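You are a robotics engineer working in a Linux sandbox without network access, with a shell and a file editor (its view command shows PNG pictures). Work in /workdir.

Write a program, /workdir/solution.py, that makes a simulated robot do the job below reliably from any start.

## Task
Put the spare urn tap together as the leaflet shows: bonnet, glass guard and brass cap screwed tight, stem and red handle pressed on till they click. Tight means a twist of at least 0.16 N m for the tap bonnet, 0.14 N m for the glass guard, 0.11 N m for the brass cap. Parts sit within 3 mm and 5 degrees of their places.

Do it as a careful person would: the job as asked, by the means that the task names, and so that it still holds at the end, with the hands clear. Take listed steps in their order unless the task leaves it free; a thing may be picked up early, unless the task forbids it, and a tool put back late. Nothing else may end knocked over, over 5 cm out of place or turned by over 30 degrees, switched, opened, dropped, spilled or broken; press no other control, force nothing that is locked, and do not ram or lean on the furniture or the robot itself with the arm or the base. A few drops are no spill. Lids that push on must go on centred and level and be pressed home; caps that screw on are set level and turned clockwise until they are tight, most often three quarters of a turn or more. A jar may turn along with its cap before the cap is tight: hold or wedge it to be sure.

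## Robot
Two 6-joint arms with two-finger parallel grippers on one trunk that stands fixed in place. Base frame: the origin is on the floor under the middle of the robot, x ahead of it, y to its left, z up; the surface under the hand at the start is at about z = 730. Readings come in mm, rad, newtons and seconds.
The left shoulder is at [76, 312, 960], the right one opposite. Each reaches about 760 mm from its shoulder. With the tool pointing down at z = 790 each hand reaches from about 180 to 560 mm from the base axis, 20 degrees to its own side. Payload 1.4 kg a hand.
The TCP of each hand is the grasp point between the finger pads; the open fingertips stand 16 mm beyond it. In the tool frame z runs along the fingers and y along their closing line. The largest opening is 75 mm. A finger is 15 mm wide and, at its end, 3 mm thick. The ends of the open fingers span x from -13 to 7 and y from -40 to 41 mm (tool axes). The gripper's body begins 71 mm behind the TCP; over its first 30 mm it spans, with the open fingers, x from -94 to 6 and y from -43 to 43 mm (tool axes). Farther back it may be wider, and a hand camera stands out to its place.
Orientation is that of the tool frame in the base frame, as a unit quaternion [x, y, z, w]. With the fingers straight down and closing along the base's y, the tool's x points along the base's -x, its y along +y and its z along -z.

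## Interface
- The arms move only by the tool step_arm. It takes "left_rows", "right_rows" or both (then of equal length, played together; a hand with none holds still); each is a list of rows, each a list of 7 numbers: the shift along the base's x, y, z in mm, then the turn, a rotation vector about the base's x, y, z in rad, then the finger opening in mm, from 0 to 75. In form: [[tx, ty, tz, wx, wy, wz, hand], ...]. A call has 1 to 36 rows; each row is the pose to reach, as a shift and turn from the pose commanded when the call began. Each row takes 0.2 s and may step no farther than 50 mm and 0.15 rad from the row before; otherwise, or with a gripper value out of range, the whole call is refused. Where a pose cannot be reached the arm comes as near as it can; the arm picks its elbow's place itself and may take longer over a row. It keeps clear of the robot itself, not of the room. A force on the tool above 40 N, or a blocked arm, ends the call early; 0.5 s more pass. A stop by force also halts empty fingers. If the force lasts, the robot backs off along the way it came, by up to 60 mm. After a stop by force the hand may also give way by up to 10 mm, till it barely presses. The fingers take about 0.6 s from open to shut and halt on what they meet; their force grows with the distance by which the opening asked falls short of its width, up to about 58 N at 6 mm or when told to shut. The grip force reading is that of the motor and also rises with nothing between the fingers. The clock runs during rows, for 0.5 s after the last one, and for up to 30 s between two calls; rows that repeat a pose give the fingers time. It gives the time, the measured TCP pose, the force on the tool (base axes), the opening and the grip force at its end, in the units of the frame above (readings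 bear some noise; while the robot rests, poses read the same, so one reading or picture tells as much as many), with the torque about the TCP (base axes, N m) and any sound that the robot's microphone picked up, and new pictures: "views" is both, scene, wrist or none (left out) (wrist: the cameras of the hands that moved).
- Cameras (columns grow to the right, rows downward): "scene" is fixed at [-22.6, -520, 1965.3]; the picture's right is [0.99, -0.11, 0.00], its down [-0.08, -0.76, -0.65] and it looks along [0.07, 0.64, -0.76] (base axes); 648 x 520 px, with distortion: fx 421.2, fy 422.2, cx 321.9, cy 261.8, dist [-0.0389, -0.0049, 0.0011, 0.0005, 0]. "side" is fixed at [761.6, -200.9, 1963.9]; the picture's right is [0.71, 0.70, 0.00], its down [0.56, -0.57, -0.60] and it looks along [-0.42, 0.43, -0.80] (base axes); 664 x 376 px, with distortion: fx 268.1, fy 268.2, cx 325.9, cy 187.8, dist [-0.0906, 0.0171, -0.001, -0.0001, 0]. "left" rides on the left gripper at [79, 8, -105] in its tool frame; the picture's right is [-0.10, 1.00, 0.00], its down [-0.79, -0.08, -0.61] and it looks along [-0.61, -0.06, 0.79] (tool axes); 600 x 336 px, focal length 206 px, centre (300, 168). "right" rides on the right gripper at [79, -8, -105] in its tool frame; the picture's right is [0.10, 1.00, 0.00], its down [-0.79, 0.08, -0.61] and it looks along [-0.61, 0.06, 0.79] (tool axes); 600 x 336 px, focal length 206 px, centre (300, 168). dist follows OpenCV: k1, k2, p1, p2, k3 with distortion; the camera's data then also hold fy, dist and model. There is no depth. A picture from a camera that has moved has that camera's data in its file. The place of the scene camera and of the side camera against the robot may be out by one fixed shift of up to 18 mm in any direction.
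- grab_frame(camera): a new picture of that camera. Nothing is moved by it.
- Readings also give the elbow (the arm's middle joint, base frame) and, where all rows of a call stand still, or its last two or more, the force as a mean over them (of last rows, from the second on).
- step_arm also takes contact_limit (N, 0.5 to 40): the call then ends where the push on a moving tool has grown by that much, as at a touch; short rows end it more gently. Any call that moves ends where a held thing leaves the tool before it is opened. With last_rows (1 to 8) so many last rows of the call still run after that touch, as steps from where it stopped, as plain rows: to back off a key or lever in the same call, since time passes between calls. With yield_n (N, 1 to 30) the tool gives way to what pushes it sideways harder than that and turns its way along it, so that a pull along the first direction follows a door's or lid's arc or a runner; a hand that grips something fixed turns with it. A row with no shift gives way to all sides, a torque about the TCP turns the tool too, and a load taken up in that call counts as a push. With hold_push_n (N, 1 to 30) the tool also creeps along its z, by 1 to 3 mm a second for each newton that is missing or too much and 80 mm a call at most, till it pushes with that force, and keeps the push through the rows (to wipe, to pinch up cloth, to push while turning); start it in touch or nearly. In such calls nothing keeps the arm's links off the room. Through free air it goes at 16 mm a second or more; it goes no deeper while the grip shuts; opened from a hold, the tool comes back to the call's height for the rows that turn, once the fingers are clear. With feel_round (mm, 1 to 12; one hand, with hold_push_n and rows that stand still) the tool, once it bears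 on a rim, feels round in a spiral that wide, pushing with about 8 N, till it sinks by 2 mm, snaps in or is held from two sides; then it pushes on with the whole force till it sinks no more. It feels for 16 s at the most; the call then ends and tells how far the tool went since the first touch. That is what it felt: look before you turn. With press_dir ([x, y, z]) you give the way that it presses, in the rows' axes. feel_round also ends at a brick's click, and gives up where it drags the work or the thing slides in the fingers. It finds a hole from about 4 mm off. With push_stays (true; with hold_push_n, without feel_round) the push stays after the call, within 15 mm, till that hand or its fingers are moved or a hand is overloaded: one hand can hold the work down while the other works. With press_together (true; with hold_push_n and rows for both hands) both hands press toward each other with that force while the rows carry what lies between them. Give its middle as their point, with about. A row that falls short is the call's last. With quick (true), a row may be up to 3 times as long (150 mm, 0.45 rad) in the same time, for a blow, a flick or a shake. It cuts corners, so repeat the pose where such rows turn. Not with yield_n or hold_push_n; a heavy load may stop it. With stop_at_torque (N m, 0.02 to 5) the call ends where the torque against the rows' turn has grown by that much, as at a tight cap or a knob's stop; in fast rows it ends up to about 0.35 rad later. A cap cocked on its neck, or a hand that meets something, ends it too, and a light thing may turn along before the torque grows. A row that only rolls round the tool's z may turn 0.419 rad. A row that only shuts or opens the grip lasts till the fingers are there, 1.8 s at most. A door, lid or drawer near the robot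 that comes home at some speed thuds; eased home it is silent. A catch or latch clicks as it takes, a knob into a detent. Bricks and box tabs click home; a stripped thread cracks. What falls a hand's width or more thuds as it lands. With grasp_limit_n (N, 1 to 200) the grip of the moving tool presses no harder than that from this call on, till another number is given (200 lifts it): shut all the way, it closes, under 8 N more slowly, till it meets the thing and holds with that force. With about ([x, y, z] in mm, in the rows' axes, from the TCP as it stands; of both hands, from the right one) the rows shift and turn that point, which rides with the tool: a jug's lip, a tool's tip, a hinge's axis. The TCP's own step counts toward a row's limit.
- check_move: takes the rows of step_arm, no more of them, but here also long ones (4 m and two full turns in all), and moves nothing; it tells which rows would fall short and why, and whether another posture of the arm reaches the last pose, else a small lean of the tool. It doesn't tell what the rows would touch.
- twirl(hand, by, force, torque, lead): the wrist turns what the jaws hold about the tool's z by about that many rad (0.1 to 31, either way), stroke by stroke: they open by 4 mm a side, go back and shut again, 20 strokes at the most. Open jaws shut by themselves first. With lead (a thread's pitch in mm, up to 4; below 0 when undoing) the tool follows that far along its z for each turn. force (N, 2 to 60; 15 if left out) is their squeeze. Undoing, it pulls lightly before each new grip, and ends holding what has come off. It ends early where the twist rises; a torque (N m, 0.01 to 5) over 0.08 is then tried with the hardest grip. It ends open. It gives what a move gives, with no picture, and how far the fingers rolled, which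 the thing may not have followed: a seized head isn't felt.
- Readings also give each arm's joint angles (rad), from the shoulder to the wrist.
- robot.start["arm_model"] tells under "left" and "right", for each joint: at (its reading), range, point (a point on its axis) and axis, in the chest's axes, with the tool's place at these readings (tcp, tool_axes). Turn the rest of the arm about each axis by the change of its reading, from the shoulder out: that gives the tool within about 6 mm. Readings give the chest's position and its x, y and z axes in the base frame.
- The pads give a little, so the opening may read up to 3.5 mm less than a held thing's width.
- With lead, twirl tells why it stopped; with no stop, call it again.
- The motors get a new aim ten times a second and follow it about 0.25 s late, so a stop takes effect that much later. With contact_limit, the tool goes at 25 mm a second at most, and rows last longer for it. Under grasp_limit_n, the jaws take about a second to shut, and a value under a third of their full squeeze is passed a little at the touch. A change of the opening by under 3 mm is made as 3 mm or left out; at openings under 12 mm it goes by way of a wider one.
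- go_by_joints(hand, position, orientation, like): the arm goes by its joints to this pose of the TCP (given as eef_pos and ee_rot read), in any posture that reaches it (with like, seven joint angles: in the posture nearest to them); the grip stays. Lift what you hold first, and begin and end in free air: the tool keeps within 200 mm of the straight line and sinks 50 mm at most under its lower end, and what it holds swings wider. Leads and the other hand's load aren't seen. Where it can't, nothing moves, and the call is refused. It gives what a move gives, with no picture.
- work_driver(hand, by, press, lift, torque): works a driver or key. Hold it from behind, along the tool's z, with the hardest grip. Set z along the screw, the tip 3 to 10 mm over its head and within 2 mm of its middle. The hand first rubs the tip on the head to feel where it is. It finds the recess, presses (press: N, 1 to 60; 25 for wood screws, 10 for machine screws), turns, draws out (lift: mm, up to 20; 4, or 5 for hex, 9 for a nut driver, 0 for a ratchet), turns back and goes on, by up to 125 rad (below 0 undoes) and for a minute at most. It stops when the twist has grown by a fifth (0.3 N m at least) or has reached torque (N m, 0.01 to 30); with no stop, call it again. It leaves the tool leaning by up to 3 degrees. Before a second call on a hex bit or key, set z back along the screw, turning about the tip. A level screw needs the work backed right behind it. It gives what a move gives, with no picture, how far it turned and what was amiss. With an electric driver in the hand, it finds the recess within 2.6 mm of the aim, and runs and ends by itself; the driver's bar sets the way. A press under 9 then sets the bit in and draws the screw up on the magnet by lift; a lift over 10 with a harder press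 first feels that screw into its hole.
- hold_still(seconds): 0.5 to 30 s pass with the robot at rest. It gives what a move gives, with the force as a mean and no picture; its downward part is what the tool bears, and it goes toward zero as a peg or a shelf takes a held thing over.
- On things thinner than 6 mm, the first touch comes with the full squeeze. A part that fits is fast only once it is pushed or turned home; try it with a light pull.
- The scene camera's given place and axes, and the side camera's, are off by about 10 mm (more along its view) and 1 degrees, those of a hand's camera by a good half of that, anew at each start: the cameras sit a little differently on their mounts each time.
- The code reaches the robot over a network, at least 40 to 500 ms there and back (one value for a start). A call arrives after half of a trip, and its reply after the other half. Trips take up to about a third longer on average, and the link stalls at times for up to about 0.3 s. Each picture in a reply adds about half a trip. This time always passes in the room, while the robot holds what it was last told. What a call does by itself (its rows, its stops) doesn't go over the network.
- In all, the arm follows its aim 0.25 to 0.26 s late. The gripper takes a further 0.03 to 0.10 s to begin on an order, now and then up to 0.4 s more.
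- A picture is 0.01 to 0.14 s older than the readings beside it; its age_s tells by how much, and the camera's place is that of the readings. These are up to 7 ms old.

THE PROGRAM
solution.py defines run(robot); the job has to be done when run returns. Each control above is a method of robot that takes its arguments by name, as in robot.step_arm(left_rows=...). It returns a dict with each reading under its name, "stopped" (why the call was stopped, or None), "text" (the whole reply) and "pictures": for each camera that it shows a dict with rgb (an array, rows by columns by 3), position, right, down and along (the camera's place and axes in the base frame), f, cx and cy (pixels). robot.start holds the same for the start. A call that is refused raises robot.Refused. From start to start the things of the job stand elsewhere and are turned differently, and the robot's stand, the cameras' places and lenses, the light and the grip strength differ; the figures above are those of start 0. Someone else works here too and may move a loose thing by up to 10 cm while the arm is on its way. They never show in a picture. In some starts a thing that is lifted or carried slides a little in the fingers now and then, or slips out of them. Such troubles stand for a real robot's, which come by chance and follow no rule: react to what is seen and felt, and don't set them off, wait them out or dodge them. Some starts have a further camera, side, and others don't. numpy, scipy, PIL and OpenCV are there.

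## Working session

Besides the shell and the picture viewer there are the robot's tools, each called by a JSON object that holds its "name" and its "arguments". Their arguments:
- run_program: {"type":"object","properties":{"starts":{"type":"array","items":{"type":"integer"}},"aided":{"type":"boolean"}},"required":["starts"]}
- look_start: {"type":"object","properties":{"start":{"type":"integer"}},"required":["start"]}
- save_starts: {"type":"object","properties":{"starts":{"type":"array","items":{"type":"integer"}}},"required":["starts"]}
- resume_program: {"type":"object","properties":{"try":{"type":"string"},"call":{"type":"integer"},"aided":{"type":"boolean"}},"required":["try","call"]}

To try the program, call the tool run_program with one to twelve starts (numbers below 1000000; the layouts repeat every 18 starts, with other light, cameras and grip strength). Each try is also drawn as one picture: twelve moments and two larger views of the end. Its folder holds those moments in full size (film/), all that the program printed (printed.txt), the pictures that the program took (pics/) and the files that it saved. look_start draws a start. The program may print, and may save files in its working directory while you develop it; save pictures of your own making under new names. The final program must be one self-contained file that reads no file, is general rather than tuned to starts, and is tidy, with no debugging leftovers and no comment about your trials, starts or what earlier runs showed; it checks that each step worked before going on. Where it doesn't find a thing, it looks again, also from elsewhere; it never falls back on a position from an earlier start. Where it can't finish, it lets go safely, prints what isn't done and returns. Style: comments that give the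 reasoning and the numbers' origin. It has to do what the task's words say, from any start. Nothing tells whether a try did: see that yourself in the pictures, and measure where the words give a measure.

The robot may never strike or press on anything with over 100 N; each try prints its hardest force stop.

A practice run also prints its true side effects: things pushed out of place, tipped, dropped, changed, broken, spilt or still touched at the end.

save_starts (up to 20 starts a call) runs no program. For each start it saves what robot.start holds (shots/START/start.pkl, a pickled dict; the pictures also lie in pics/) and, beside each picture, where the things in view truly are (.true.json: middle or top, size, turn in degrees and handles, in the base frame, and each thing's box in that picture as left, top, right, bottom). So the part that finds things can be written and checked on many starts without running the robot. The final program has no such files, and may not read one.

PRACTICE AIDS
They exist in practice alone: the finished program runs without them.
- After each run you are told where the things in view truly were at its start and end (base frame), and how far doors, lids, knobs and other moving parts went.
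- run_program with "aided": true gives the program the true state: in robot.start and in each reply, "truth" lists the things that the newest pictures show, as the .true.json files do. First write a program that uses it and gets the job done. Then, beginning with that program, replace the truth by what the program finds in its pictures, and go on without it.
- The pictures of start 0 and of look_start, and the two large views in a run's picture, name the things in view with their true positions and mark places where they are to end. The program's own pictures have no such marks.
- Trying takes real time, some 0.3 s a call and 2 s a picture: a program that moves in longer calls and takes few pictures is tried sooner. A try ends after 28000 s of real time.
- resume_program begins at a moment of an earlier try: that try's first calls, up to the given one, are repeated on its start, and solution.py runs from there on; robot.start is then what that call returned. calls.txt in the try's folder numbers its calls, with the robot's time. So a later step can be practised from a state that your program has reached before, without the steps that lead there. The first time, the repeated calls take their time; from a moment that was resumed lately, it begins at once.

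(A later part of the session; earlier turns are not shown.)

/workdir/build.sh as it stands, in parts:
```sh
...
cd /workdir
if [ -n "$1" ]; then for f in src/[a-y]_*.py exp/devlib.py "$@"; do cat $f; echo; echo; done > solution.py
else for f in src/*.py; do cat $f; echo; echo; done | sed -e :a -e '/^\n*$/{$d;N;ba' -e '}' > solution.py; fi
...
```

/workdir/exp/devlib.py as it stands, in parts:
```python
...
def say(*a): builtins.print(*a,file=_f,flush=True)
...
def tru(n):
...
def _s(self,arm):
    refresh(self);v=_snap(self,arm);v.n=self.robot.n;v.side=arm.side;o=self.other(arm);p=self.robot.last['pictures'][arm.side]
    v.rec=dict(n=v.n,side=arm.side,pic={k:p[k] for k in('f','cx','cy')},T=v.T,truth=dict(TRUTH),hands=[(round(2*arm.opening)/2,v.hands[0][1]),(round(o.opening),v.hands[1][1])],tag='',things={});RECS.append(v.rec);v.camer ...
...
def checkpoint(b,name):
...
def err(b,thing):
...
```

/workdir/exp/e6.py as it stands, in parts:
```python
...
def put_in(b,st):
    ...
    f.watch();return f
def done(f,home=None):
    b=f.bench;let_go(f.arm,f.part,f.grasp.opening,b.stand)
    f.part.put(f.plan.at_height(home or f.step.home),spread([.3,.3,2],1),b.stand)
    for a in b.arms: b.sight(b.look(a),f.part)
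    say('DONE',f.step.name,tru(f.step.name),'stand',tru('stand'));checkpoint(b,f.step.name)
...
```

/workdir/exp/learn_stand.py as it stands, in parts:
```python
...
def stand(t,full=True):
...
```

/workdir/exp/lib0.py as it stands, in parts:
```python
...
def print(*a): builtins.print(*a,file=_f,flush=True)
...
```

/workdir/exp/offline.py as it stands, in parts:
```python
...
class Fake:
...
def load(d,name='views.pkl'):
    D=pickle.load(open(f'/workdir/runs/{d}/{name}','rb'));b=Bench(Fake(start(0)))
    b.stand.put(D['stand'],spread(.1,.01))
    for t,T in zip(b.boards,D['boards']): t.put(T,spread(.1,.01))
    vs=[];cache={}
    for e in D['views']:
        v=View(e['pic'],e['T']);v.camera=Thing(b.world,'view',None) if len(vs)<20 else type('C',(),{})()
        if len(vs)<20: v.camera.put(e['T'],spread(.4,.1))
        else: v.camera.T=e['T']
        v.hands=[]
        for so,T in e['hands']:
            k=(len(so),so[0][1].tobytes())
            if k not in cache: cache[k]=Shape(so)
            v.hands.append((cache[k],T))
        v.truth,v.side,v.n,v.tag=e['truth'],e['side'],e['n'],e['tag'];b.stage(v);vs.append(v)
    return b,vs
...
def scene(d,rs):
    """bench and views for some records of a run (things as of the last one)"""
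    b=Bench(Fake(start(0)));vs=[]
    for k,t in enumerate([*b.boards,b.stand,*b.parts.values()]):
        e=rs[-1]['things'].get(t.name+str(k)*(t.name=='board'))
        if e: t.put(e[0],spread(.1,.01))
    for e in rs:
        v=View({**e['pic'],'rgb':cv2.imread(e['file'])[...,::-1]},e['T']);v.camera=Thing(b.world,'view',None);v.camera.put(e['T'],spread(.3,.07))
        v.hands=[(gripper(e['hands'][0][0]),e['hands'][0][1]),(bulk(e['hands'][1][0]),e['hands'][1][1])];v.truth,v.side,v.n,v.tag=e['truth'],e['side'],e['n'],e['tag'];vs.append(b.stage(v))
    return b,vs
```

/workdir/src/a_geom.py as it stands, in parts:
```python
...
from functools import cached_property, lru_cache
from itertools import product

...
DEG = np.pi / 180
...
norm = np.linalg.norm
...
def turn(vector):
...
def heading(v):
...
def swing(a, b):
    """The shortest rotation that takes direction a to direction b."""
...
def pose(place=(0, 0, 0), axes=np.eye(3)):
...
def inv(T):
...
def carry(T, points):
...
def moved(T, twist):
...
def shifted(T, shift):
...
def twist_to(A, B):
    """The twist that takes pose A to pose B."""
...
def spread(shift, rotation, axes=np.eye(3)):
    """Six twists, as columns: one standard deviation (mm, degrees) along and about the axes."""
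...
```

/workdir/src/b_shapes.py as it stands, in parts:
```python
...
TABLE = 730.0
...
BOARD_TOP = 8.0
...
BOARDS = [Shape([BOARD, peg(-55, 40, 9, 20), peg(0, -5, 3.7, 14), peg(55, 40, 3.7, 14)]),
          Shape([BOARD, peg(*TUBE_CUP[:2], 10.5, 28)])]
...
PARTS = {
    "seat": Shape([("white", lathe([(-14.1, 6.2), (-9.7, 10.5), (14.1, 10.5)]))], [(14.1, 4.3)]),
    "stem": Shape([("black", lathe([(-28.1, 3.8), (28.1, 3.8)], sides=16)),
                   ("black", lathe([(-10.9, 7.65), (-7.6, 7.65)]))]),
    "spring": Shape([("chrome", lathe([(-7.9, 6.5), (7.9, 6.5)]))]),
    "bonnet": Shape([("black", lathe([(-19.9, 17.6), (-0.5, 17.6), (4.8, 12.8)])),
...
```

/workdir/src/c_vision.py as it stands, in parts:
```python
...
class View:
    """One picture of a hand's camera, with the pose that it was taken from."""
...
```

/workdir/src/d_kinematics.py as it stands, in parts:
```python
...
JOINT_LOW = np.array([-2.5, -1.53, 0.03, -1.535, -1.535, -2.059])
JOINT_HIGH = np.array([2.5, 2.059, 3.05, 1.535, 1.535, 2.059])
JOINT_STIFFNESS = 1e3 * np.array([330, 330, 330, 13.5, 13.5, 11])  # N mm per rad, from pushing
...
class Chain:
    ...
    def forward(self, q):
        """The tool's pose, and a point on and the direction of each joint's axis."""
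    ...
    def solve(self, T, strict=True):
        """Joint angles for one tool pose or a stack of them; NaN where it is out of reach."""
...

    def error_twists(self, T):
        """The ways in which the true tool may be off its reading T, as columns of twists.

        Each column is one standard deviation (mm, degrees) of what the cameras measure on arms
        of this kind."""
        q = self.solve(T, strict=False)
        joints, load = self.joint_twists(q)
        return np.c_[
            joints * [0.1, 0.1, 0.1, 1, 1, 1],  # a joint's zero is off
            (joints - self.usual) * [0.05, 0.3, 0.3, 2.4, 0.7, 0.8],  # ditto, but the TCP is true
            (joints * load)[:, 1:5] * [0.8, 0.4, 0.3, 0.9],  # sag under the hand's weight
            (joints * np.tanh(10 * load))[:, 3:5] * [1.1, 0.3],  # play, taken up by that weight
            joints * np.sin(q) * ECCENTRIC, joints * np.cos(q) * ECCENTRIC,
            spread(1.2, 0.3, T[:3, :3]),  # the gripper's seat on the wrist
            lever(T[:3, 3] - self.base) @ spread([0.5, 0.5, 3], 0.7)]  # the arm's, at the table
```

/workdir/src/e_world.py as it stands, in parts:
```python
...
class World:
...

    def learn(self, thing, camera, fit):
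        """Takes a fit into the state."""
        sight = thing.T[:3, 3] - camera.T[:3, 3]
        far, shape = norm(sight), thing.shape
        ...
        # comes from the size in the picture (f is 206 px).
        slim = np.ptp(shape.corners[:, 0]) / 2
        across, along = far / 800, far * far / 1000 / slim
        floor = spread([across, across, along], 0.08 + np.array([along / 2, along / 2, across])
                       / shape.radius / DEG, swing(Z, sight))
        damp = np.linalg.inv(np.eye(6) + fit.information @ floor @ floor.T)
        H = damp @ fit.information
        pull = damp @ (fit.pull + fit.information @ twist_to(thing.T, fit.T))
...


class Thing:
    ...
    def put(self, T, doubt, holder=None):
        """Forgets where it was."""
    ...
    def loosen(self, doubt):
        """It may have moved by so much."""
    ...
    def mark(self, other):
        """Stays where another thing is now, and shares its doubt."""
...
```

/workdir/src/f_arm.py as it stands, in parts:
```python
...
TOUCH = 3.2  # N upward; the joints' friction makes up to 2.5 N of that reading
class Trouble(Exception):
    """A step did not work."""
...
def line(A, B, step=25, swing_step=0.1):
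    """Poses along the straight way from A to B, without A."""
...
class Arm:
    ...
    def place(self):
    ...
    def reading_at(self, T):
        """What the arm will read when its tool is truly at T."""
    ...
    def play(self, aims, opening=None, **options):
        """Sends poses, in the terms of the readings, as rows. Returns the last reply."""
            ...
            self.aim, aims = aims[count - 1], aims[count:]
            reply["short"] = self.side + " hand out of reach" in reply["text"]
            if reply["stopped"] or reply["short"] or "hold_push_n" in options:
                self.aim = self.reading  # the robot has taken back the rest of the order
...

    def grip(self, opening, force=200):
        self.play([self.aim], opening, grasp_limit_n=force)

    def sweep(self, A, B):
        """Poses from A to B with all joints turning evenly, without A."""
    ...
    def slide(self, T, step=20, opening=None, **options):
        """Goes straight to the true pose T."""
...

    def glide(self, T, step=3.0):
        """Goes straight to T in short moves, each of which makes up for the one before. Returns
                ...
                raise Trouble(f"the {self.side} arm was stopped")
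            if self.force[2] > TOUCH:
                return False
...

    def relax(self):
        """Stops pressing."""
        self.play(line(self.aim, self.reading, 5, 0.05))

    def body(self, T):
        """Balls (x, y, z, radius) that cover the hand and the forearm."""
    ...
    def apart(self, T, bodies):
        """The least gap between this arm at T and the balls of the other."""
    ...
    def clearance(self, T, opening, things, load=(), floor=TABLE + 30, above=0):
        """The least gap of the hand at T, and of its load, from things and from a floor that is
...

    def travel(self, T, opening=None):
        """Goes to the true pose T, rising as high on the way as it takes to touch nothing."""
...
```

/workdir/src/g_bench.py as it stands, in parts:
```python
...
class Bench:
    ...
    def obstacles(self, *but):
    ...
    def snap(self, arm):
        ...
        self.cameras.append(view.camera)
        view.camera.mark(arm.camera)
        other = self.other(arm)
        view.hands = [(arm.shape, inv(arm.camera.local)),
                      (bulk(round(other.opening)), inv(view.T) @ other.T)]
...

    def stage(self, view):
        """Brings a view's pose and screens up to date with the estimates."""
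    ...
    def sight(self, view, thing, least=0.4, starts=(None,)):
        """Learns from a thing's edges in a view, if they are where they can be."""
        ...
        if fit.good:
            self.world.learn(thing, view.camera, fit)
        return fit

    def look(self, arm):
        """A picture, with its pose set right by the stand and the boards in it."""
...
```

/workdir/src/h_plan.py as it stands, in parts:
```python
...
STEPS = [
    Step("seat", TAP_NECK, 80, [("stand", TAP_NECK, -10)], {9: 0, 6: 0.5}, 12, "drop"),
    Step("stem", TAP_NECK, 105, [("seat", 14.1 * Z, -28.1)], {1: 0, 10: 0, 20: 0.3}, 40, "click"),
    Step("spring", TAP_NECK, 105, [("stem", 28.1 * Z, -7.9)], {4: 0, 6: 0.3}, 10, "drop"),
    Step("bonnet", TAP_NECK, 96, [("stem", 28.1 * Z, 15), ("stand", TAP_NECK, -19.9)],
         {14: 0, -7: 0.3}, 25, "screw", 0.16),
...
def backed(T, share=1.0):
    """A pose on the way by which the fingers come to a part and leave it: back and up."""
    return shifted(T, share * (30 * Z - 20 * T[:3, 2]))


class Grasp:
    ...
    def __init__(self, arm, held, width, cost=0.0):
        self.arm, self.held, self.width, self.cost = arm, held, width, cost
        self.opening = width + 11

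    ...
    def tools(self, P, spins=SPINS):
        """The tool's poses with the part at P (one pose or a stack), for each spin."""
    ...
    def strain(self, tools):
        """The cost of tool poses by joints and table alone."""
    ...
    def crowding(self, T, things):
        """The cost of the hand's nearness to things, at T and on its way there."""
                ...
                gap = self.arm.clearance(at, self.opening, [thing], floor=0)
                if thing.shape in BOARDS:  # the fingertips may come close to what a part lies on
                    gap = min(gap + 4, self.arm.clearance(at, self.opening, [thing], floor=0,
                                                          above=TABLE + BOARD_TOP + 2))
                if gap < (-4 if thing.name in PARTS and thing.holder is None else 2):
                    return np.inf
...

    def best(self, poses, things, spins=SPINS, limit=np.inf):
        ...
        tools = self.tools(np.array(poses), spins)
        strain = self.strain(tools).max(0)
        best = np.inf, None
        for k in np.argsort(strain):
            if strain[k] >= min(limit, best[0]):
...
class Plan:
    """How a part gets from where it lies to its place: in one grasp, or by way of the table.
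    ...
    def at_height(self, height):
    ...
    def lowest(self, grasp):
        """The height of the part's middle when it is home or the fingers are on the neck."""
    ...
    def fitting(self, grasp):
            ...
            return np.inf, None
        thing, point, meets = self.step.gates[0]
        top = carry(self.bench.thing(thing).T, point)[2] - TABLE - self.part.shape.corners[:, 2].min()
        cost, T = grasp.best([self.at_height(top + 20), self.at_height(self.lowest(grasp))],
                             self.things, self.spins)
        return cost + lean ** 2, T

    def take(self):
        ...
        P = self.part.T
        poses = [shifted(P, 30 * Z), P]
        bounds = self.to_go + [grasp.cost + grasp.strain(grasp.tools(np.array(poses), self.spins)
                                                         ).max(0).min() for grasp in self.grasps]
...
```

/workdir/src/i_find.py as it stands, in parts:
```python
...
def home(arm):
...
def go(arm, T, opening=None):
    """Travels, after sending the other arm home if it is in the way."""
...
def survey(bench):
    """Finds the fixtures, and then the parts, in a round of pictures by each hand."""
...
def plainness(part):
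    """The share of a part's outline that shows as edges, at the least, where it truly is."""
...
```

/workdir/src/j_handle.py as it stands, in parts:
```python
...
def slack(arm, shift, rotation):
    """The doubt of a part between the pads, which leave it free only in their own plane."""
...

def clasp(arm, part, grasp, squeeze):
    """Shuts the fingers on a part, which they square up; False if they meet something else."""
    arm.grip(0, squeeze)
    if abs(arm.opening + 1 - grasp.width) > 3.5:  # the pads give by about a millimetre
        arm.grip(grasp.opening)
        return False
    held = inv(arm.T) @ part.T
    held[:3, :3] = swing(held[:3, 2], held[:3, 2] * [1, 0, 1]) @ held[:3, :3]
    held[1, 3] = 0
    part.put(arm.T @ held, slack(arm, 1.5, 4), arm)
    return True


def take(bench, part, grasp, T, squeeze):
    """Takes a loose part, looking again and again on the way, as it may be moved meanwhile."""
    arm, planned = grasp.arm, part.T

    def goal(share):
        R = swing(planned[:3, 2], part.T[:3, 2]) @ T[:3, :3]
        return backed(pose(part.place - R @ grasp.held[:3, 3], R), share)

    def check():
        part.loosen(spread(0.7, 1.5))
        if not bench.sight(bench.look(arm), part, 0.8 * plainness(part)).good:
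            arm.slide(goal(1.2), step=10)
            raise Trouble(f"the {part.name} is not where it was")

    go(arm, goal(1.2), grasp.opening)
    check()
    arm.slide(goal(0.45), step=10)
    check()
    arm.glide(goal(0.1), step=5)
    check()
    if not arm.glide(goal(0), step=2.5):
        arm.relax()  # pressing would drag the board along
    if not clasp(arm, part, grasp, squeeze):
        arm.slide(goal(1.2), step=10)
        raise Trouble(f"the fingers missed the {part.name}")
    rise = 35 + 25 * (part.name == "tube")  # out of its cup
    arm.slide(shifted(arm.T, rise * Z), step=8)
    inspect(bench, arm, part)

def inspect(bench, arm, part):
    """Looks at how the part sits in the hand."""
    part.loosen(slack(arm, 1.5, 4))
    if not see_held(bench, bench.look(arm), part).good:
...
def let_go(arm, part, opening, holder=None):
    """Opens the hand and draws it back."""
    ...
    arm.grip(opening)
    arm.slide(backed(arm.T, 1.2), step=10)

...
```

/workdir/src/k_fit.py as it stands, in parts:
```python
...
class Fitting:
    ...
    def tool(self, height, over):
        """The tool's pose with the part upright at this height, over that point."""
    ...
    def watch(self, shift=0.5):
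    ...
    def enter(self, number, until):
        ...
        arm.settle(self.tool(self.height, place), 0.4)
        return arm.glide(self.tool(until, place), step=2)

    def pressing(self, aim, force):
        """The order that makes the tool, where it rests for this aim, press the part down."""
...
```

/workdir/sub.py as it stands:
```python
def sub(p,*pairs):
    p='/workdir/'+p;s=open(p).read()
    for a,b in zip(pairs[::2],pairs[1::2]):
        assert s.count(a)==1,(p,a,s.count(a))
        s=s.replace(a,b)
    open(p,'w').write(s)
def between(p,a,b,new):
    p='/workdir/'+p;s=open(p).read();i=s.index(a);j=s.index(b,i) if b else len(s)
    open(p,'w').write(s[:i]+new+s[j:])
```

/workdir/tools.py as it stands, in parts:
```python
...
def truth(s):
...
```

View /workdir/runs/011_start10/film.png

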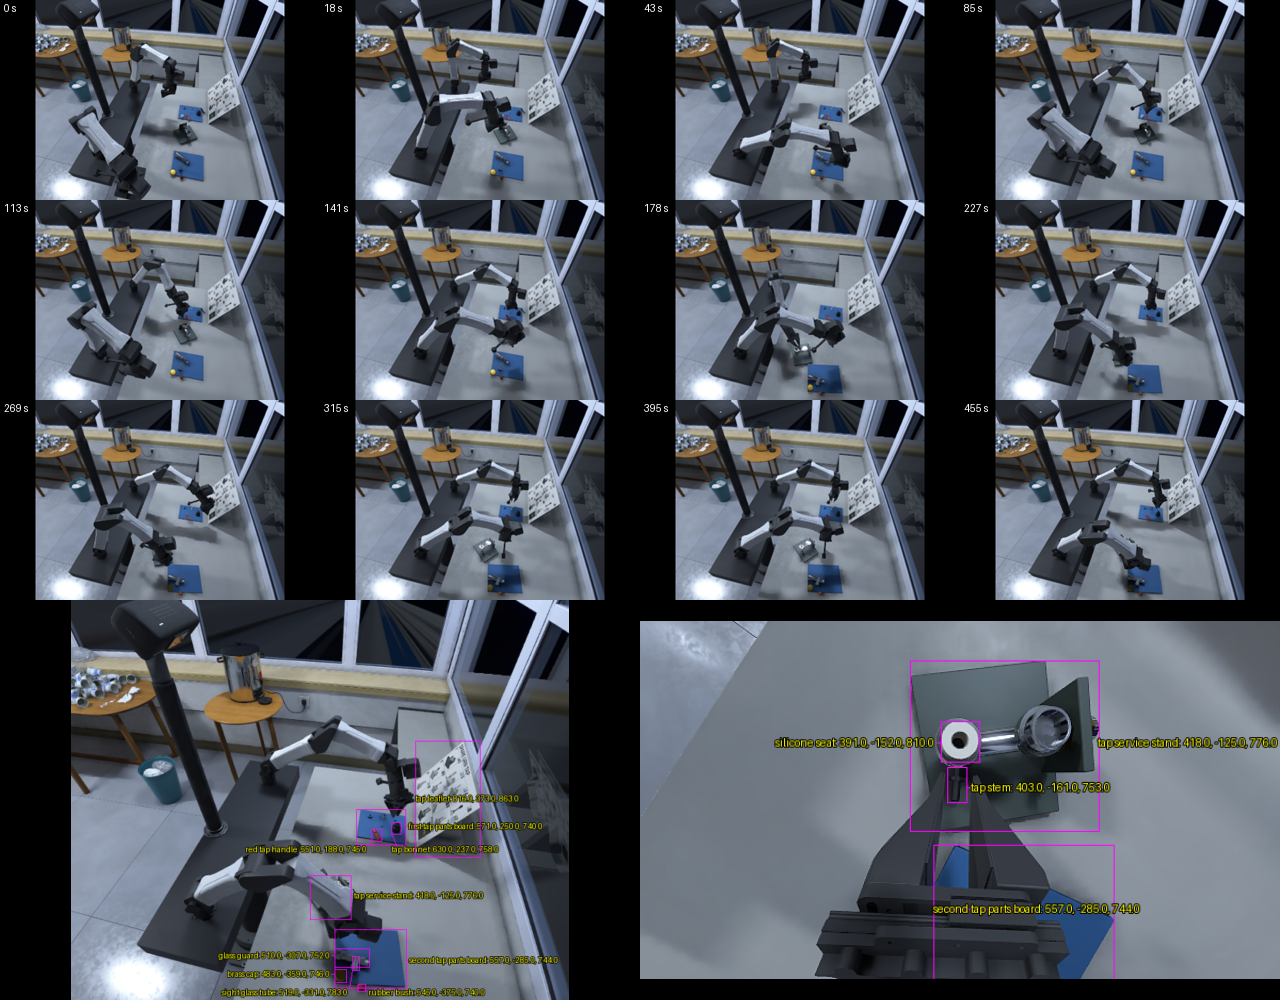

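```bash
cd /workdir && export OMP_NUM_THREADS=1 && python3 - <<'E'
from sub import *
between('src/f_arm.py','    def travel',None,'''    def route(self, T, rise):
        """Poses that lead up, across and down to T, bent where a joint would pass its end."""
        def allowed(P):
            q = self.chain.solve(P, strict=False)
            return self.chain.forward(np.clip(q, JOINT_LOW + 0.07, JOINT_HIGH - 0.07))[0]

        level = min(self.place[2], T[2, 3]) + rise
        A, B = (shifted(end, max(0, level - end[2, 3]) * Z) for end in (self.T, T))
        way = line(self.T, A, 25) + self.sweep(allowed(A), allowed(B)) + line(B, T, 25)
        return [allowed(P) for P in way[:-1]] + [T]

    def travel(self, T, opening=None):
        """Goes to the true pose T, rising as high on the way as it takes to touch nothing."""
        things, load, other = self.bench.obstacles(), self.load, self.bench.other(self)
        bodies = other.body(other.T)
        width = self.opening if opening is None else max(self.opening, opening)

        def gap(P):
            return min(self.clearance(P, width, things, load), self.apart(P, bodies))

        ends = [(end[:3, 3], gap(end)) for end in (self.T, T)]
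        best, way = -10, None
        for rise in (0, 30, 60, 100, 150, 200, 260):
            poses = self.route(T, rise)
            # 15 mm to spare are wanted, but near its ends the way can't have much more than they.
            spare = min(gap(P) - min(15, *(there - 1 + norm(P[:3, 3] - end) / 4
                                           for end, there in ends)) for P in poses)
            if spare > best:
                best, way = spare, poses
            if spare > 0:
                break
        if way is None:
            raise Trouble(f"the {self.side} arm has no free way")
        aims = [self.aim] + [self.reading_at(P) for P in way]
        reply = self.play(sum((line(*pair, 45, 0.14) for pair in zip(aims, aims[1:])), []), opening)
        if reply["stopped"] or reply["short"] and self.slide(T)["short"]:
            raise Trouble(f"the {self.side} arm was stopped on its way")
        if self.astray():  # after a stop, the order isn't known exactly
            self.aim = self.reading
''')
sub('src/f_arm.py','''            reply["short"] = self.side + " hand out of reach" in reply["text"]
''','''            reply["short"] = self.side + " hand out of reach" in reply["text"] and self.astray()
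''','''    def grip(self''','''    def astray(self):
        """Whether the tool is farther from its order than friction leaves it in free air."""
        lag = twist_to(self.aim, self.reading)
        return norm(lag[:3]) > 6 or norm(lag[3:]) > 2 * DEG

    def grip(self''','''        """Stops pressing."""
        self.play(line(self.aim, self.reading, 5, 0.05))
''','''        """Stops pressing on what is below."""
        for _ in range(8):
            if self.force[2] < 2:
                return
            self.play([shifted(self.aim, 1.5 * Z)])
''')
E
cat >> exp/offline.py <<'E'
def ck(d,name):
    """bench from a checkpoint"""
    D=pickle.load(open(f'/workdir/runs/{d}/ck_{name}.pkl','rb'));b=Bench(Fake(D['start']));th=b.world.things
    for t,(nm,slot,local,known,h,leads) in zip(th,D['things']):
        t.slot,t.local,t.known,t.leads=slot,local,known,leads;t.holder=None if h is None else b.arms[h[1]] if h[0]=='a' else th[h[1]]
    b.world.mean,b.world.cov=D['mean'],D['cov']
    for a,(aim,reading,ordered) in zip(b.arms,D['arms']): a.aim,a.reading,a.ordered,a.opening=aim,reading,ordered,ordered;a.errors=a.chain.error_twists(reading)
    b.cameras=[th[k] for k in D['views']];b.last_view=View(D['start']['pictures']['left'],np.eye(4));b.truth=D['truth'];return b
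def alpha(g): return round(np.arctan2(-g.held[0,2],-g.held[2,2])/DEG)
E
python3 - <<'E'
exec(open('/workdir/exp/offline.py').read())
b=ck('011_start3','seat');st=STEPS[1];p=b.parts['stem'];print(p.T.round(2),b.truth['tap stem']);print(carry(inv(b.boards[0].T),p.place))
pl=Plan(b,st);print(len(pl.grasps),np.isfinite(pl.to_go).sum(),np.isfinite(pl.final).sum())
for g,tg in zip(pl.grasps,pl.to_go):
    T=g.tools(np.array([p.T]));s=g.strain(T)[0];k=s.argmin()
    if np.isfinite(s[k]) and alpha(g)%30==0 and g.cost<0.4: print(g.arm.side,alpha(g),g.held[:3,3].round(),round(tg,1),np.isfinite(s).sum(),[(t.name,round(float(g.arm.clearance(T[0,k],g.opening,[t],floor=0)),1)) for t in pl.things if g.arm.clearance(T[0,k],g.opening,[t],floor=0)<5])
E
```

```text
[[  0.99  -0.01  -0.11 535.56]
 [ -0.12  -0.1   -0.99 346.84]
 [  0.     0.99  -0.1  744.49]
 [  0.     0.     0.     1.  ]] {'name': 'tap stem', 'centre': [532.0, 347.0, 745.0], 'size': [16.0, 16.0, 57.0], 'yaw': -157.0, 'tilt': 97, 'foot_top_z': [733.0, 758.0]}
[-35.78  47.41  15.2 ]
686 402 247
left -120 [-2.  0.  8.] inf 4 [('board', -3.2)]
left -120 [-2.  0. 10.] 5.9 5 [('board', -2.6)]
left -90 [-2.  0.  8.] inf 5 [('board', -3.7)]
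left -90 [-2.  0. 11.] 5.7 8 [('board', -3.5)]
left -60 [-2.  0.  8.] 4.2 4 [('board', -2.7)]
left -60 [-2.  0. 12.] 3.3 7 [('board', -3.8)]
left 60 [-1.  0.  8.] 1.9 1 [('board', -1.8)]
left 60 [-1.  0. 12.] 1.5 3 [('board', -1.5)]
left 90 [-0.  0.  8.] 4.7 7 [('board', -1.5)]
left 90 [-0.  0. 11.] 4.8 7 [('board', -1.2)]
left 120 [-1.  0.  8.] inf 3 [('board', -2.4)]
left 120 [-1.  0. 10.] inf 3 [('board', -0.8)]
left -120 [-10.   0.   3.] inf 3 [('board', -3.4)]
left -120 [-10.   0.   6.] 5.9 4 [('board', -3.1)]
left -90 [-12.   0.   8.] inf 4 [('board', -3.8)]
left -90 [-12.   0.  11.] 5.7 7 [('board', -3.2)]
left -60 [-10.   0.  13.] 2.7 3 [('board', -2.6)]
left -60 [-10.   0.  16.] 2.7 5 [('board', -3.1)]
left 60 [ 7.  0. 13.] 1.4 1 [('board', -2.7)]
left 60 [ 7.  0. 16.] 1.4 3 [('board', -1.8)]
left 90 [8. 0. 8.] 4.4 5 [('board', -2.1)]
left 90 [ 8.  0. 11.] 4.5 7 [('board', -1.0)]
left 120 [7. 0. 3.] inf 2 [('board', -3.4)]
left 120 [7. 0. 6.] inf 4 [('board', -1.4)]
left -120 [-19.   0.  -2.] inf 2 [('board', -3.1)]
left -90 [-22.   0.   8.] inf 3 [('board', -3.8)]
left -60 [-19.   0.  18.] 2.7 3 [('stand', 2.0), ('board', -2.9)]
left 60 [16.  0. 18.] 1.4 1 [('board', -3.8)]
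left 90 [18.  0.  8.] 4.2 4 [('board', -3.1)]
left 120 [16.  0. -2.] inf 2 [('board', -3.2)]
```

```bash
cd /workdir && grep -B1 "^push" runs/011_start8/out.txt | grep -o "F \[[^]]*\]\|stopped.\{60\}\|lag.*\|heard[^']*" | tr '\n' ' ' | sed 's/F /\nF /g'; grep DONE runs/011_start8/out.txt;  grep -h "#141" runs/011_start8/out.txt | cut -c170-330; cd runs/011_start8; python3 ../../mont.py 6 0.8 0 $(ls v*_stem* | sed -n '3,6p;9,12p;16,19p')
```

```text
F [ 1.3 -0.1  2.3] lag [ 7.6 -5.4 12.3 -1.7 -2.7 -0.1] 
F [ 4.2 -1.9  1.9] lag [ 15.4 -11.4  22.3  -3.2  -4.9   0. ] 
F [ 7.5 -4.8  4.7] lag [ 25.6 -16.9  33.8  -5.4  -8.   -0. ] 
F [ 7.3 -5.8  4.6] lag [ 37.6 -24.5  46.1  -7.5 -11.4   0.1] 
F [ 7.5 -4.9 11.4] lag [ 48.6 -32.5  55.   -9.6 -14.2   0.1] 
F [ 5.2 -2.5 15.5] lag [ 65.  -43.9  67.2 -12.3 -18.2   0.2] 
F [-0.1 -0.2  1.1] stopped in row 7 (left hand): the arm was blocked; the commanded po stopped in row 7 (left hand): the arm was blocked; the commanded po lag [ 91.3 -60.5  91.4 -17.5 -25.9   0.6] DONE seat ([515.0, 1.0, 810.0], 102.0, 0) stand ([516.0, 39.0, 776.0], -2.0, 0)
DONE stem ([515.0, 1.0, 836.0], 104.0, 0) stand ([516.0, 39.0, 776.0], -2.0, 0)
w 1 (left hand): the held thing left the tool; the commanded pose is now the measured one ['stopped in row 1 (left hand): the held thing left the tool; the comma
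```

View /tmp/a.png

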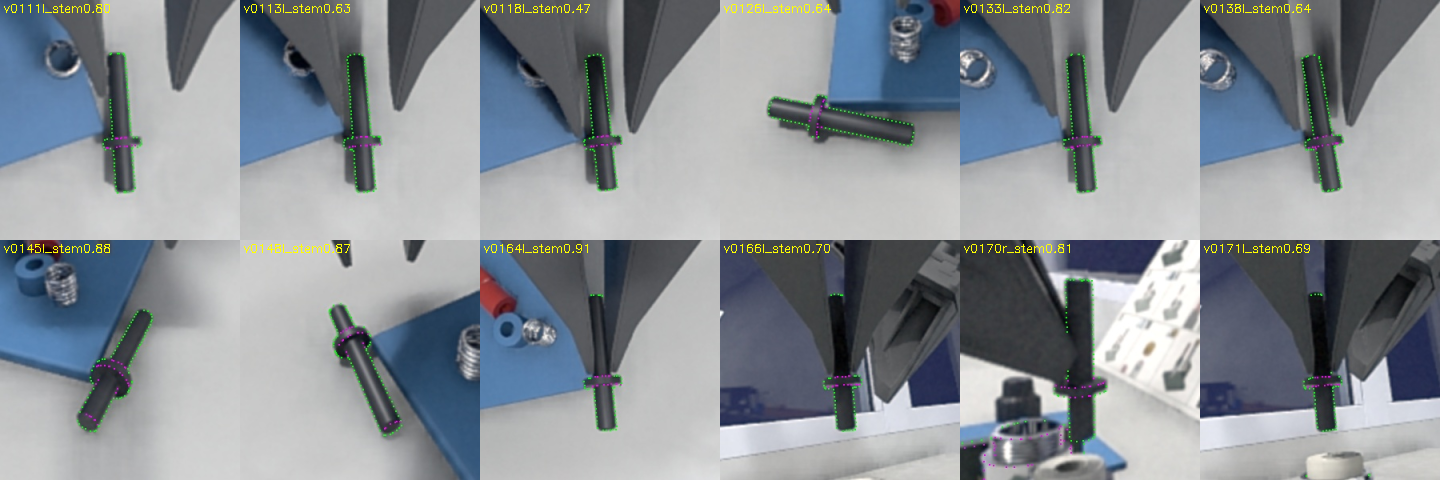

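```bash
cd /workdir && export OMP_NUM_THREADS=1 && python3 - <<'E'
from sub import *
sub('src/h_plan.py','self.opening = width + 11','self.opening = width + 8',
'''{1: 0, 10: 0, 20: 0.3}, 40, "click"),''','''
         {1: 0, 10: 0, 20: 0.3, -9: 0.3}, 40, "click"),''',
'''                if thing.shape in BOARDS:  # the fingertips may come close to what a part lies on
                    gap = min(gap + 4, self.arm.clearance(at, self.opening, [thing], floor=0,
                                                          above=TABLE + BOARD_TOP + 2))
''','''                if thing.shape in BOARDS:  # the fingertips may come close to what a part lies on
                    gap = min(gap + 3.5, 2 + self.arm.clearance(
                        at, self.opening, [thing], floor=0, above=TABLE + BOARD_TOP + 2))
''','''        poses = [shifted(P, 30 * Z), P]
''','''        poses = [shifted(P, 35 * Z), P]
''','''        strain = self.strain(tools).max(0)
        best = np.inf, None
''','''        strain = self.strain(np.concatenate([tools, backed(tools[-1:])])).max(0)
        best = np.inf, None
''','''    return shifted(T, share * (30 * Z - 20 * T[:3, 2]))
''','''    T = T.copy()
    T[..., :3, 3] += share * (30 * Z - 20 * T[..., :3, 2])
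    return T
''','''        thing, point, meets = self.step.gates[0]
''','''        thing, point, meets = self.step.gates[-1]
        depth = carry(self.bench.thing(thing).T, point)[2] - TABLE - meets - self.lowest(grasp)
        if depth < 2:  # it would be let go before it is in
            return np.inf, None
        thing, point, meets = self.step.gates[0]
''','return cost + lean ** 2, T','return cost + lean ** 2 + 2 / depth, T')
open('src/h_plan.py','a').write('''
    def upright(self):
        """The grasps from above or from the side of the part where it stands, and the tool's
        poses and their strain for each spin."""
        for grasp in self.grasps:
            if grasp.held[2, 2] < -0.2:
                tools = grasp.tools(self.part.T, self.spins)
                yield grasp, tools, grasp.strain(np.array([tools, backed(tools)])).max(0)

    def pushing(self):
        """The grasp, and the tool's pose, in which a push strains the soft wrist least."""
        choices = [(grasp.cost + cost + grasp.arm.chain.leverage(T, self.part.place) / 20, grasp, T)
                   for grasp, tools, strain in self.upright()
                   for T, cost in zip(tools, strain) if cost < np.inf]
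        best = np.inf, None, None
        for cost, grasp, T in sorted(choices, key=lambda choice: choice[0]):
            if cost < best[0]:
                best = min(best, (cost + grasp.crowding(T, self.things), grasp, T),
                           key=lambda choice: choice[0])
        if best[1] is None:
            raise Trouble(f"no hand can press on the {self.part.name}")
        return best[1:]

    def turning(self):
        """The grasp that allows the longest stroke, and the tool's poses along it, clockwise."""
        def longest(costs):
            runs = [list(takewhile(lambda k: costs[k] < 4, range(first, first - 12, -1)))
                    for first in range(len(costs))]
            run = min(runs, key=lambda run: sum(costs[k] / 6 - 1 for k in run))
            return sum(costs[k] / 6 - 1 for k in run), run

        choices = [(longest(strain)[0] + 2 * grasp.cost, grasp, tools, strain)
                   for grasp, tools, strain in self.upright()]
        best = 0, None, []
        for bound, grasp, tools, strain in sorted(choices, key=lambda choice: choice[0])[:40]:
            if bound < best[0] - 0.5:
                cost, run = longest([cost + grasp.crowding(T, self.things) if cost < 4 else cost
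                                     for T, cost in zip(tools, strain)])
                best = min(best, (cost + 2 * grasp.cost, grasp, tools[run]),
                           key=lambda choice: choice[0])
        if len(best[2]) < 3:
            raise Trouble(f"no hand can turn the {self.part.name}")
        return best[1:]
''')
sub('src/a_geom.py','import product','import product, takewhile')
sub('src/d_kinematics.py','''    def error_twists''','''    def pressing(self, T, point, force):
        """The order that makes the tool, at rest at T, press down on a point with this force."""
        q = self.solve(T, strict=False)
        _, points, axes = self.forward(q)
        torques = (np.cross(point - points, -force * Z) * axes).sum(1)
        return self.forward(q + torques / JOINT_STIFFNESS)[0]

    def leverage(self, T, point):
        """The lever (mm) that a vertical push on a point has on the wrist's joints."""
        _, points, axes = self.forward(self.solve(T, strict=False))
        return norm((np.cross(point - points, Z) * axes).sum(1)[3:])

    def error_twists''')
sub('src/e_world.py','''        across, along = far / 800, far * far / 1000 / slim
''','''        across, along = far / 800, far * far / 1000 / slim
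        if norm(sight) < 170 and thing.name in PARTS and thing.holder is not None and \\
                thing.holder is camera.hand:
            along *= 4  # in a hand's own pictures that error is the same every time
''')
sub('src/e_world.py','''        if norm(sight) < 170 and thing.name in PARTS and thing.holder is not None and \\
                thing.holder is camera.hand:
''','''        if thing.name in PARTS and thing.holder is camera.taken_by:
''')
sub('src/g_bench.py','''        view.camera.mark(arm.camera)
''','''        view.camera.mark(arm.camera)
        view.camera.taken_by = arm
''')
sub('src/e_world.py','''    def learn(self, thing, camera, fit):''','''    def learn(self, thing, camera, fit, own=False):''','''        if thing.name in PARTS and thing.holder is camera.taken_by:
            along *= 4  # in a hand's own pictures that error is the same every time
''','''        if own:  # what a hand's own camera sees in the hand is off in the same way every time
            along *= 4
''')
sub('src/g_bench.py','''        view.camera.taken_by = arm
''','''        view.arm = arm
''','''            self.world.learn(thing, view.camera, fit)
        return fit

    def look''','''            self.world.learn(thing, view.camera, fit, thing.holder is view.arm)
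        return fit

    def look''')
sub('src/f_arm.py','def glide(self, T, step=3.0):','def glide(self, T, step=3.0, touch=TOUCH):','self.force[2] > TOUCH','self.force[2] > touch')
between('src/j_handle.py','def clasp','def inspect','''def clasp(arm, part, grasp, squeeze):
    """Shuts the fingers on a part, which they square up."""
    arm.grip(0, squeeze)
    if abs(arm.opening + 1 - grasp.width) > 3.5:  # the pads give by about a millimetre
        arm.grip(grasp.opening)
        arm.slide(backed(arm.T), step=10)
        raise Trouble(f"the fingers missed the {part.name}")
    held = inv(arm.T) @ part.T
    held[:3, :3] = swing(held[:3, 2], held[:3, 2] * [1, 0, 1]) @ held[:3, :3]
    held[1, 3] = 0
    part.put(arm.T @ held, slack(arm, 1, 3), arm)


def reach_for(bench, part, grasp, T):
    """Brings the open fingers round a part, looking again and again, as it may be moved."""
    arm, planned = grasp.arm, part.T

    def goal(share):
        R = swing(planned[:3, 2], part.T[:3, 2]) @ T[:3, :3]
        return backed(pose(part.place - R @ grasp.held[:3, 3], R), share)

    def check():
        part.loosen(spread(0.5, 1) if part.holder is None else spread(0.1, 0.3))
        if not bench.sight(bench.look(arm), part, 0.8 * plainness(part)).good and not part.holder:
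            arm.slide(goal(1), step=10)
            raise Trouble(f"the {part.name} is not where it was")

    go(arm, goal(1), grasp.opening)
    check()
    arm.slide(goal(0.45), step=10)
    check()
    arm.glide(goal(0.12), step=5)
    check()
    # A thin part that lies is held best with the fingertips right down on what it lies on.
    deeper = 2 * (abs(part.T[2, 2]) < 0.7 and grasp.width < 18)
    if not arm.glide(shifted(goal(0), -deeper * Z), step=2.5):
        arm.relax()  # pressing would drag the board along


def take(bench, part, grasp, T, squeeze):
    arm = grasp.arm
    reach_for(bench, part, grasp, T)
    clasp(arm, part, grasp, squeeze)
    arm.slide(shifted(arm.T, 35 * Z), step=8)
    inspect(bench, arm, part)


''')
sub('src/j_handle.py','part.loosen(slack(arm, 1.5, 4))','part.loosen(slack(arm, 1, 3))','backed(arm.T, 1.2)','backed(arm.T)')
between('src/k_fit.py','        return arm.glide(self.tool(until',None,'''        if not arm.glide(self.tool(max(until, meets - 2), place), step=2):
            arm.glide(self.tool(max(until, meets - 2), place), step=2, touch=6)
        return arm.glide(shifted(arm.T, (until - self.height) * Z), step=3, touch=6)

    def release(self):
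        """Lets go; the part is then upright on its neck, and only its height is unsure."""
        spin = pose(axes=turn(heading(inv(self.bench.stand.T)[:3, :3] @ self.part.T[:3, 0]) * Z))
        height = self.step.home if self.step.finish == "drop" else self.height
        let_go(self.arm, self.part, self.grasp.opening, self.bench.stand)
        self.part.put(self.plan.at_height(height) @ spin, spread([0.3, 0.3, 2], 1), self.bench.stand)
        for arm in filter(None, (self.arm, self.observer)):
            self.bench.sight(self.bench.look(arm), self.part, plainness(self.part))

    def regrip(self, grasp, T, squeeze):
        if grasp.arm is not self.arm:
            self.arm.travel(home(self.arm))
            self.observer = None
        self.grasp, self.arm, self.axes = grasp, grasp.arm, T[:3, :3]
        reach_for(self.bench, self.part, grasp, T)
        clasp(self.arm, self.part, grasp, squeeze)
''')
sub('exp/devlib.py',"v.n=self.robot.n;","v.n=self.robot.n;")
sub('exp/offline.py',"e['tag'];b.stage(v)","e['tag'];v.arm=0;b.stage(v)","e['tag'];vs.append(b.stage(v))","e['tag'];v.arm=0;vs.append(b.stage(v))")
between('exp/e6.py','def done',None,'''def done(f):
    b=f.bench
    if f.part.holder is not b.stand: f.release()
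    say('DONE',f.step.name,tru(f.step.name),round(f.height,1),'stand',tru('stand'));checkpoint(b,f.step.name)
def click(f):
    f.arm.relax();f.release();g,T=f.plan.pushing();say('pushing',g.arm.side,np.arctan2(-g.held[0,2],-g.held[2,2])/DEG,g.held[:3,3],'lever',g.arm.chain.leverage(T,f.part.place))
    f.regrip(g,T,200);a=f.arm;base=a.aim;pt=a.reading[:3,3]+f.part.place-a.place
    for F in (5,10,15,20,25,30,35,40,45,50):
        r=a.play(line(a.aim,a.chain.pressing(base,pt,F),5,.03));say('push',F,round(f.height,1),a.force,'CLICK'*('click' in r['text']),r['stopped'])
        if 'click' in r['text'] or r['stopped']: break
    if not r['stopped']: a.play(line(a.aim,base,8,.05))
    f.watch()
''')
E
cat > exp/e8.py <<'E'
def main(robot):
    b=Bench(robot);survey(b);say([(n,err(b,p) if p.known else None) for n,p in b.parts.items()])
    checkpoint(b,'survey')
    done(put_in(b,STEPS[0]))
    f=put_in(b,STEPS[1]);click(f);done(f)
    done(put_in(b,STEPS[2]))
    done(put_in(b,STEPS[3]))
E
cat > exp/ev.sh <<'E'
#!/bin/bash
# ev.sh RUNPREFIX [pattern] : event lines of all starts of a run
for d in /workdir/runs/$1*; do echo "## $(basename $d)"; grep -a "${2:-TROUBLE\|Trouble\|Error\|=====\|^plan\|^push\|entered\|DONE\|^turn\|^real}" $d/out.txt | sed 's/  */ /g; s/\.0\b//g; s/\(\.[0-9][0-9]\)[0-9]*/\1/g' | cut -c1-130 | uniq -c | sed 's/^ *1 //'; done
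E
chmod +x exp/ev.sh; ./build.sh exp/e6.py exp/e8.py; python3 exp/t_plan.py 3,6 2>&1 | tail -22
```

```text
start 3 [516. 101. 730.] 23.0
  seat    tilt   0 cost  2.9 l a30 c0.0 direct final2.7 best l a22 c0.7 2.2 7.1s
  stem    tilt  99 cost  4.6 l a68 c1.0 direct final1.9 best l a30 c0.7 0.7 6.0s
  spring  tilt   0 cost  1.5 l a30 c0.7 direct final0.6 best l a30 c1.0 0.6 4.0s
  bonnet  tilt   0 cost  1.3 l a38 c0.0 direct final0.9 best l a30 c0.7 0.8 1.7s
  handle  tilt  98 cost  6.7 l a90 c0.7 direct final4.8 best l a30 c0.3 1.1 1.8s
  bush    tilt   0 cost  3.5 l a45 c0.7 direct final2.5 best l a22 c0.7 1.5 4.3s
  tube    tilt   0 cost  1.4 r a45 c0.0 direct final1.2 best l a22 c0.3 0.6 2.9s
  guard   tilt  90 cost  6.5 r a-45 c0.0 via finalinf best l a30 c0.0 0.8 2.9s
  cap     tilt   0 cost  1.6 r a45 c0.0 direct final1.4 best l a30 c0.0 0.8 0.9s
start 6 [533. -25. 731.] -98.0
  seat    tilt   0 cost  2.9 l a30 c0.0 direct final2.8 best r a22 c0.7 2.1 8.4s
  stem    tilt 100 cost  7.1 l a128 c0.7 via finalinf best r a30 c0.7 0.6 6.2s
  spring  tilt   0 cost  1.6 l a30 c0.7 direct final0.7 best r a30 c0.7 0.6 4.8s
  bonnet  tilt   0 cost  1.2 l a38 c0.0 direct final0.9 best r a30 c0.7 0.8 2.0s
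   no hand can take the handle where it lies 1.022449333131504
  bush    tilt   0 cost  4.3 r a45 c0.7 direct final2.9 best r a45 c0.7 2.9 2.6s
  tube    tilt   0 cost  1.2 r a38 c0.0 direct final1.0 best r a38 c0.9 0.9 4.0s
  guard   tilt  82 cost  3.5 r a75 c0.4 direct final2.3 best r a45 c1.5 1.2 4.6s
  cap     tilt   0 cost  1.5 r a38 c0.0 direct final1.1 best r a38 c0.7 1.1 1.2s
```

{"name": "run_program", "arguments": {"starts": [0,3,8,10], "aided": true}}

```text
start 0: the program ran to its end; ended at 251 s after 134 calls; force stops 0; side effects: tap stem is still touched; picture: runs/012_start0/film.png
truly, at the start (base frame, mm): tap service stand middle [517.0, 15.0, 776.0], turned 4.0 degrees; silicone seat middle [557.0, 214.0, 752.0], turned 139.0 degrees; tap spring middle [608.0, 313.0, 746.0], turned 50.0 degrees; rubber bush middle [430.0, -136.0, 745.0], turned 41.0 degrees; sight glass tube middle [473.0, -240.0, 783.0], turned -90.0 degrees; tap stem middle [427.0, 319.0, 745.0], turned 25.0 degrees; tap bonnet middle [407.0, 168.0, 754.0], turned 125.0 degrees; red tap handle middle [570.0, 156.0, 741.0], turned -134.0 degrees; glass guard middle [557.0, -122.0, 750.0], turned -45.0 degrees; brass cap middle [516.0, -221.0, 746.0], turned 33.0 degrees
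truly, at the end (base frame, mm): tap service stand middle [517.0, 15.0, 776.0], turned 4.0 degrees; silicone seat middle [520.0, -24.0, 810.0], turned 114.0 degrees; tap spring middle [607.0, 313.0, 746.0], turned 51.0 degrees; rubber bush middle [430.0, -136.0, 745.0], turned 41.0 degrees; sight glass tube middle [473.0, -240.0, 783.0], turned -90.0 degrees; tap stem middle [518.0, -25.0, 873.0], turned 138.0 degrees; tap bonnet middle [407.0, 168.0, 754.0], turned 123.0 degrees; red tap handle middle [570.0, 156.0, 741.0], turned -134.0 degrees; glass guard middle [557.0, -122.0, 750.0], turned -45.0 degrees; brass cap middle [516.0, -221.0, 746.0], turned 33.0 degrees; second tap parts board middle [518.0, -200.0, 744.0], turned -90.0 degrees; first tap parts board middle [518.0, 248.0, 740.0], turned -89.0 degrees
^^^^^^^^^^^^^^^^^^
  File "solution.py", line 1720, in inspect
    raise Trouble(f"the {part.name} is not in the hand as it should be")
<run_path>.Trouble: the stem is not in the hand as it should be

start 3: the program ran to its end; ended at 488 s after 349 calls; force stops 1, the hardest at 40 N; side effects: tap bonnet is still touched; picture: runs/012_start3/film.png
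truly, at the start (base frame, mm): tap service stand middle [511.0, 105.0, 776.0], turned 24.0 degrees; silicone seat middle [559.0, 245.0, 752.0], turned -73.0 degrees; rubber bush middle [523.0, -130.0, 745.0], turned -70.0 degrees; sight glass tube middle [523.0, -190.0, 783.0], turned -90.0 degrees; tap stem middle [532.0, 347.0, 745.0], turned -157.0 degrees; tap bonnet middle [661.0, 279.0, 758.0], turned 31.0 degrees; red tap handle middle [481.0, 352.0, 745.0], turned 123.0 degrees; glass guard middle [666.0, -88.0, 750.0], turned 154.0 degrees; brass cap middle [616.0, -196.0, 746.0], turned -145.0 degrees; first tap parts board middle [568.0, 300.0, 740.0], turned -90.0 degrees
truly, at the end (base frame, mm): tap service stand middle [511.0, 105.0, 776.0], turned 24.0 degrees; silicone seat middle [526.0, 70.0, 810.0], turned -97.0 degrees; tap spring middle [527.0, 69.0, 835.0], turned 126.0 degrees; rubber bush middle [523.0, -130.0, 745.0], turned -70.0 degrees; sight glass tube middle [523.0, -190.0, 783.0], turned -90.0 degrees; tap stem middle [526.0, 70.0, 835.0], turned 169.0 degrees; tap bonnet middle [622.0, 365.0, 790.0], turned 80.0 degrees; red tap handle middle [482.0, 354.0, 745.0], turned 123.0 degrees; glass guard middle [666.0, -88.0, 750.0], turned 154.0 degrees; brass cap middle [616.0, -196.0, 746.0], turned -145.0 degrees; first tap parts board middle [569.0, 302.0, 740.0], turned -90.0 degrees; tap leaflet middle [852.0, 378.0, 863.0], turned -81.0 degrees; second tap parts board middle [568.0, -150.0, 744.0], turned -90.0 degrees
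'=====',st.name);pl,g,T=fetch(b,st);f=Fitting(pl,g,T);f.approach()
                                ~~~~~^^^^^^
  File "solution.py", line 1935, in fetch
    raise Trouble('no')
<run_path>.Trouble: no

start 8: the program ran to its end; ended at 442 s after 285 calls; force stops 1, the hardest at 41 N; side effects: none; picture: runs/012_start8/film.png
truly, at the start (base frame, mm): tap service stand middle [516.0, 39.0, 776.0], turned -2.0 degrees; silicone seat middle [491.0, 360.0, 741.0], turned -179.0 degrees; tap spring middle [427.0, 298.0, 746.0], turned 77.0 degrees; rubber bush middle [473.0, -137.0, 745.0], turned 77.0 degrees; sight glass tube middle [473.0, -240.0, 783.0], turned -90.0 degrees; tap stem middle [411.0, 328.0, 737.0], turned -45.0 degrees; tap bonnet middle [577.0, 327.0, 758.0], turned 84.0 degrees; red tap handle middle [481.0, 256.0, 745.0], turned 38.0 degrees; glass guard middle [607.0, -267.0, 751.0], turned -42.0 degrees; brass cap middle [561.0, -191.0, 746.0], turned -78.0 degrees; second tap parts board middle [518.0, -200.0, 744.0], turned -90.0 degrees; first tap parts board middle [518.0, 250.0, 740.0], turned -90.0 degrees
truly, at the end (base frame, mm): tap service stand middle [516.0, 39.0, 776.0], turned -2.0 degrees; silicone seat middle [515.0, 2.0, 810.0], turned 99.0 degrees; tap spring middle [427.0, 298.0, 746.0], turned 77.0 degrees; rubber bush middle [473.0, -137.0, 745.0], turned 77.0 degrees; sight glass tube middle [473.0, -240.0, 783.0], turned -90.0 degrees; tap stem middle [515.0, 2.0, 835.0], turned 139.0 degrees; tap bonnet middle [577.0, 327.0, 758.0], turned 84.0 degrees; red tap handle middle [481.0, 256.0, 745.0], turned 38.0 degrees; glass guard middle [607.0, -267.0, 751.0], turned -42.0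 degrees; brass cap middle [561.0, -191.0, 746.0], turned -78.0 degrees; first tap parts board middle [518.0, 250.0, 740.0], turned -90.0 degrees; tap leaflet middle [826.0, 361.0, 863.0], turned -92.0 degrees; second tap parts board middle [518.0, -200.0, 744.0], turned -90.0 degrees
'=====',st.name);pl,g,T=fetch(b,st);f=Fitting(pl,g,T);f.approach()
                                ~~~~~^^^^^^
  File "solution.py", line 1935, in fetch
    raise Trouble('no')
<run_path>.Trouble: no

start 10: the program ran to its end; ended at 390 s after 277 calls; force stops 0; side effects: none; picture: runs/012_start10/film.png
truly, at the start (base frame, mm): tap service stand middle [537.0, 27.0, 776.0], turned 32.0 degrees; silicone seat middle [500.0, 183.0, 752.0], turned -45.0 degrees; tap spring middle [574.0, 300.0, 746.0], turned 26.0 degrees; rubber bush middle [543.0, -289.0, 741.0], turned 6.0 degrees; sight glass tube middle [529.0, -240.0, 783.0], turned -90.0 degrees; tap stem middle [672.0, 289.0, 743.0], turned -15.0 degrees; tap bonnet middle [635.0, 246.0, 758.0], turned -180.0 degrees; red tap handle middle [549.0, 187.0, 745.0], turned 30.0 degrees; glass guard middle [533.0, -172.0, 752.0], turned -27.0 degrees; brass cap middle [487.0, -271.0, 746.0], turned 154.0 degrees; first tap parts board middle [568.0, 250.0, 740.0], turned -90.0 degrees
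truly, at the end (base frame, mm): tap service stand middle [537.0, 27.0, 776.0], turned 32.0 degrees; silicone seat middle [558.0, -5.0, 810.0], turned -62.0 degrees; tap spring middle [574.0, 300.0, 746.0], turned 26.0 degrees; rubber bush middle [543.0, -289.0, 741.0], turned 6.0 degrees; sight glass tube middle [529.0, -240.0, 783.0], turned -90.0 degrees; tap stem middle [558.0, -5.0, 835.0], turned 175.0 degrees; tap bonnet middle [635.0, 246.0, 758.0], turned 180.0 degrees; red tap handle middle [549.0, 187.0, 745.0], turned 30.0 degrees; glass guard middle [533.0, -172.0, 752.0], turned -27.0 degrees; brass cap middle [487.0, -271.0, 746.0], turned 154.0 degrees; first tap parts board middle [568.0, 250.0, 740.0], turned -90.0 degrees; second tap parts board middle [574.0, -200.0, 744.0], turned -90.0 degrees; tap leaflet middle [819.0, 372.0, 863.0], turned -91.0 degrees
'=====',st.name);pl,g,T=fetch(b,st);f=Fitting(pl,g,T);f.approach()
                                ~~~~~^^^^^^
  File "solution.py", line 1935, in fetch
    raise Trouble('no')
<run_path>.Trouble: no
```

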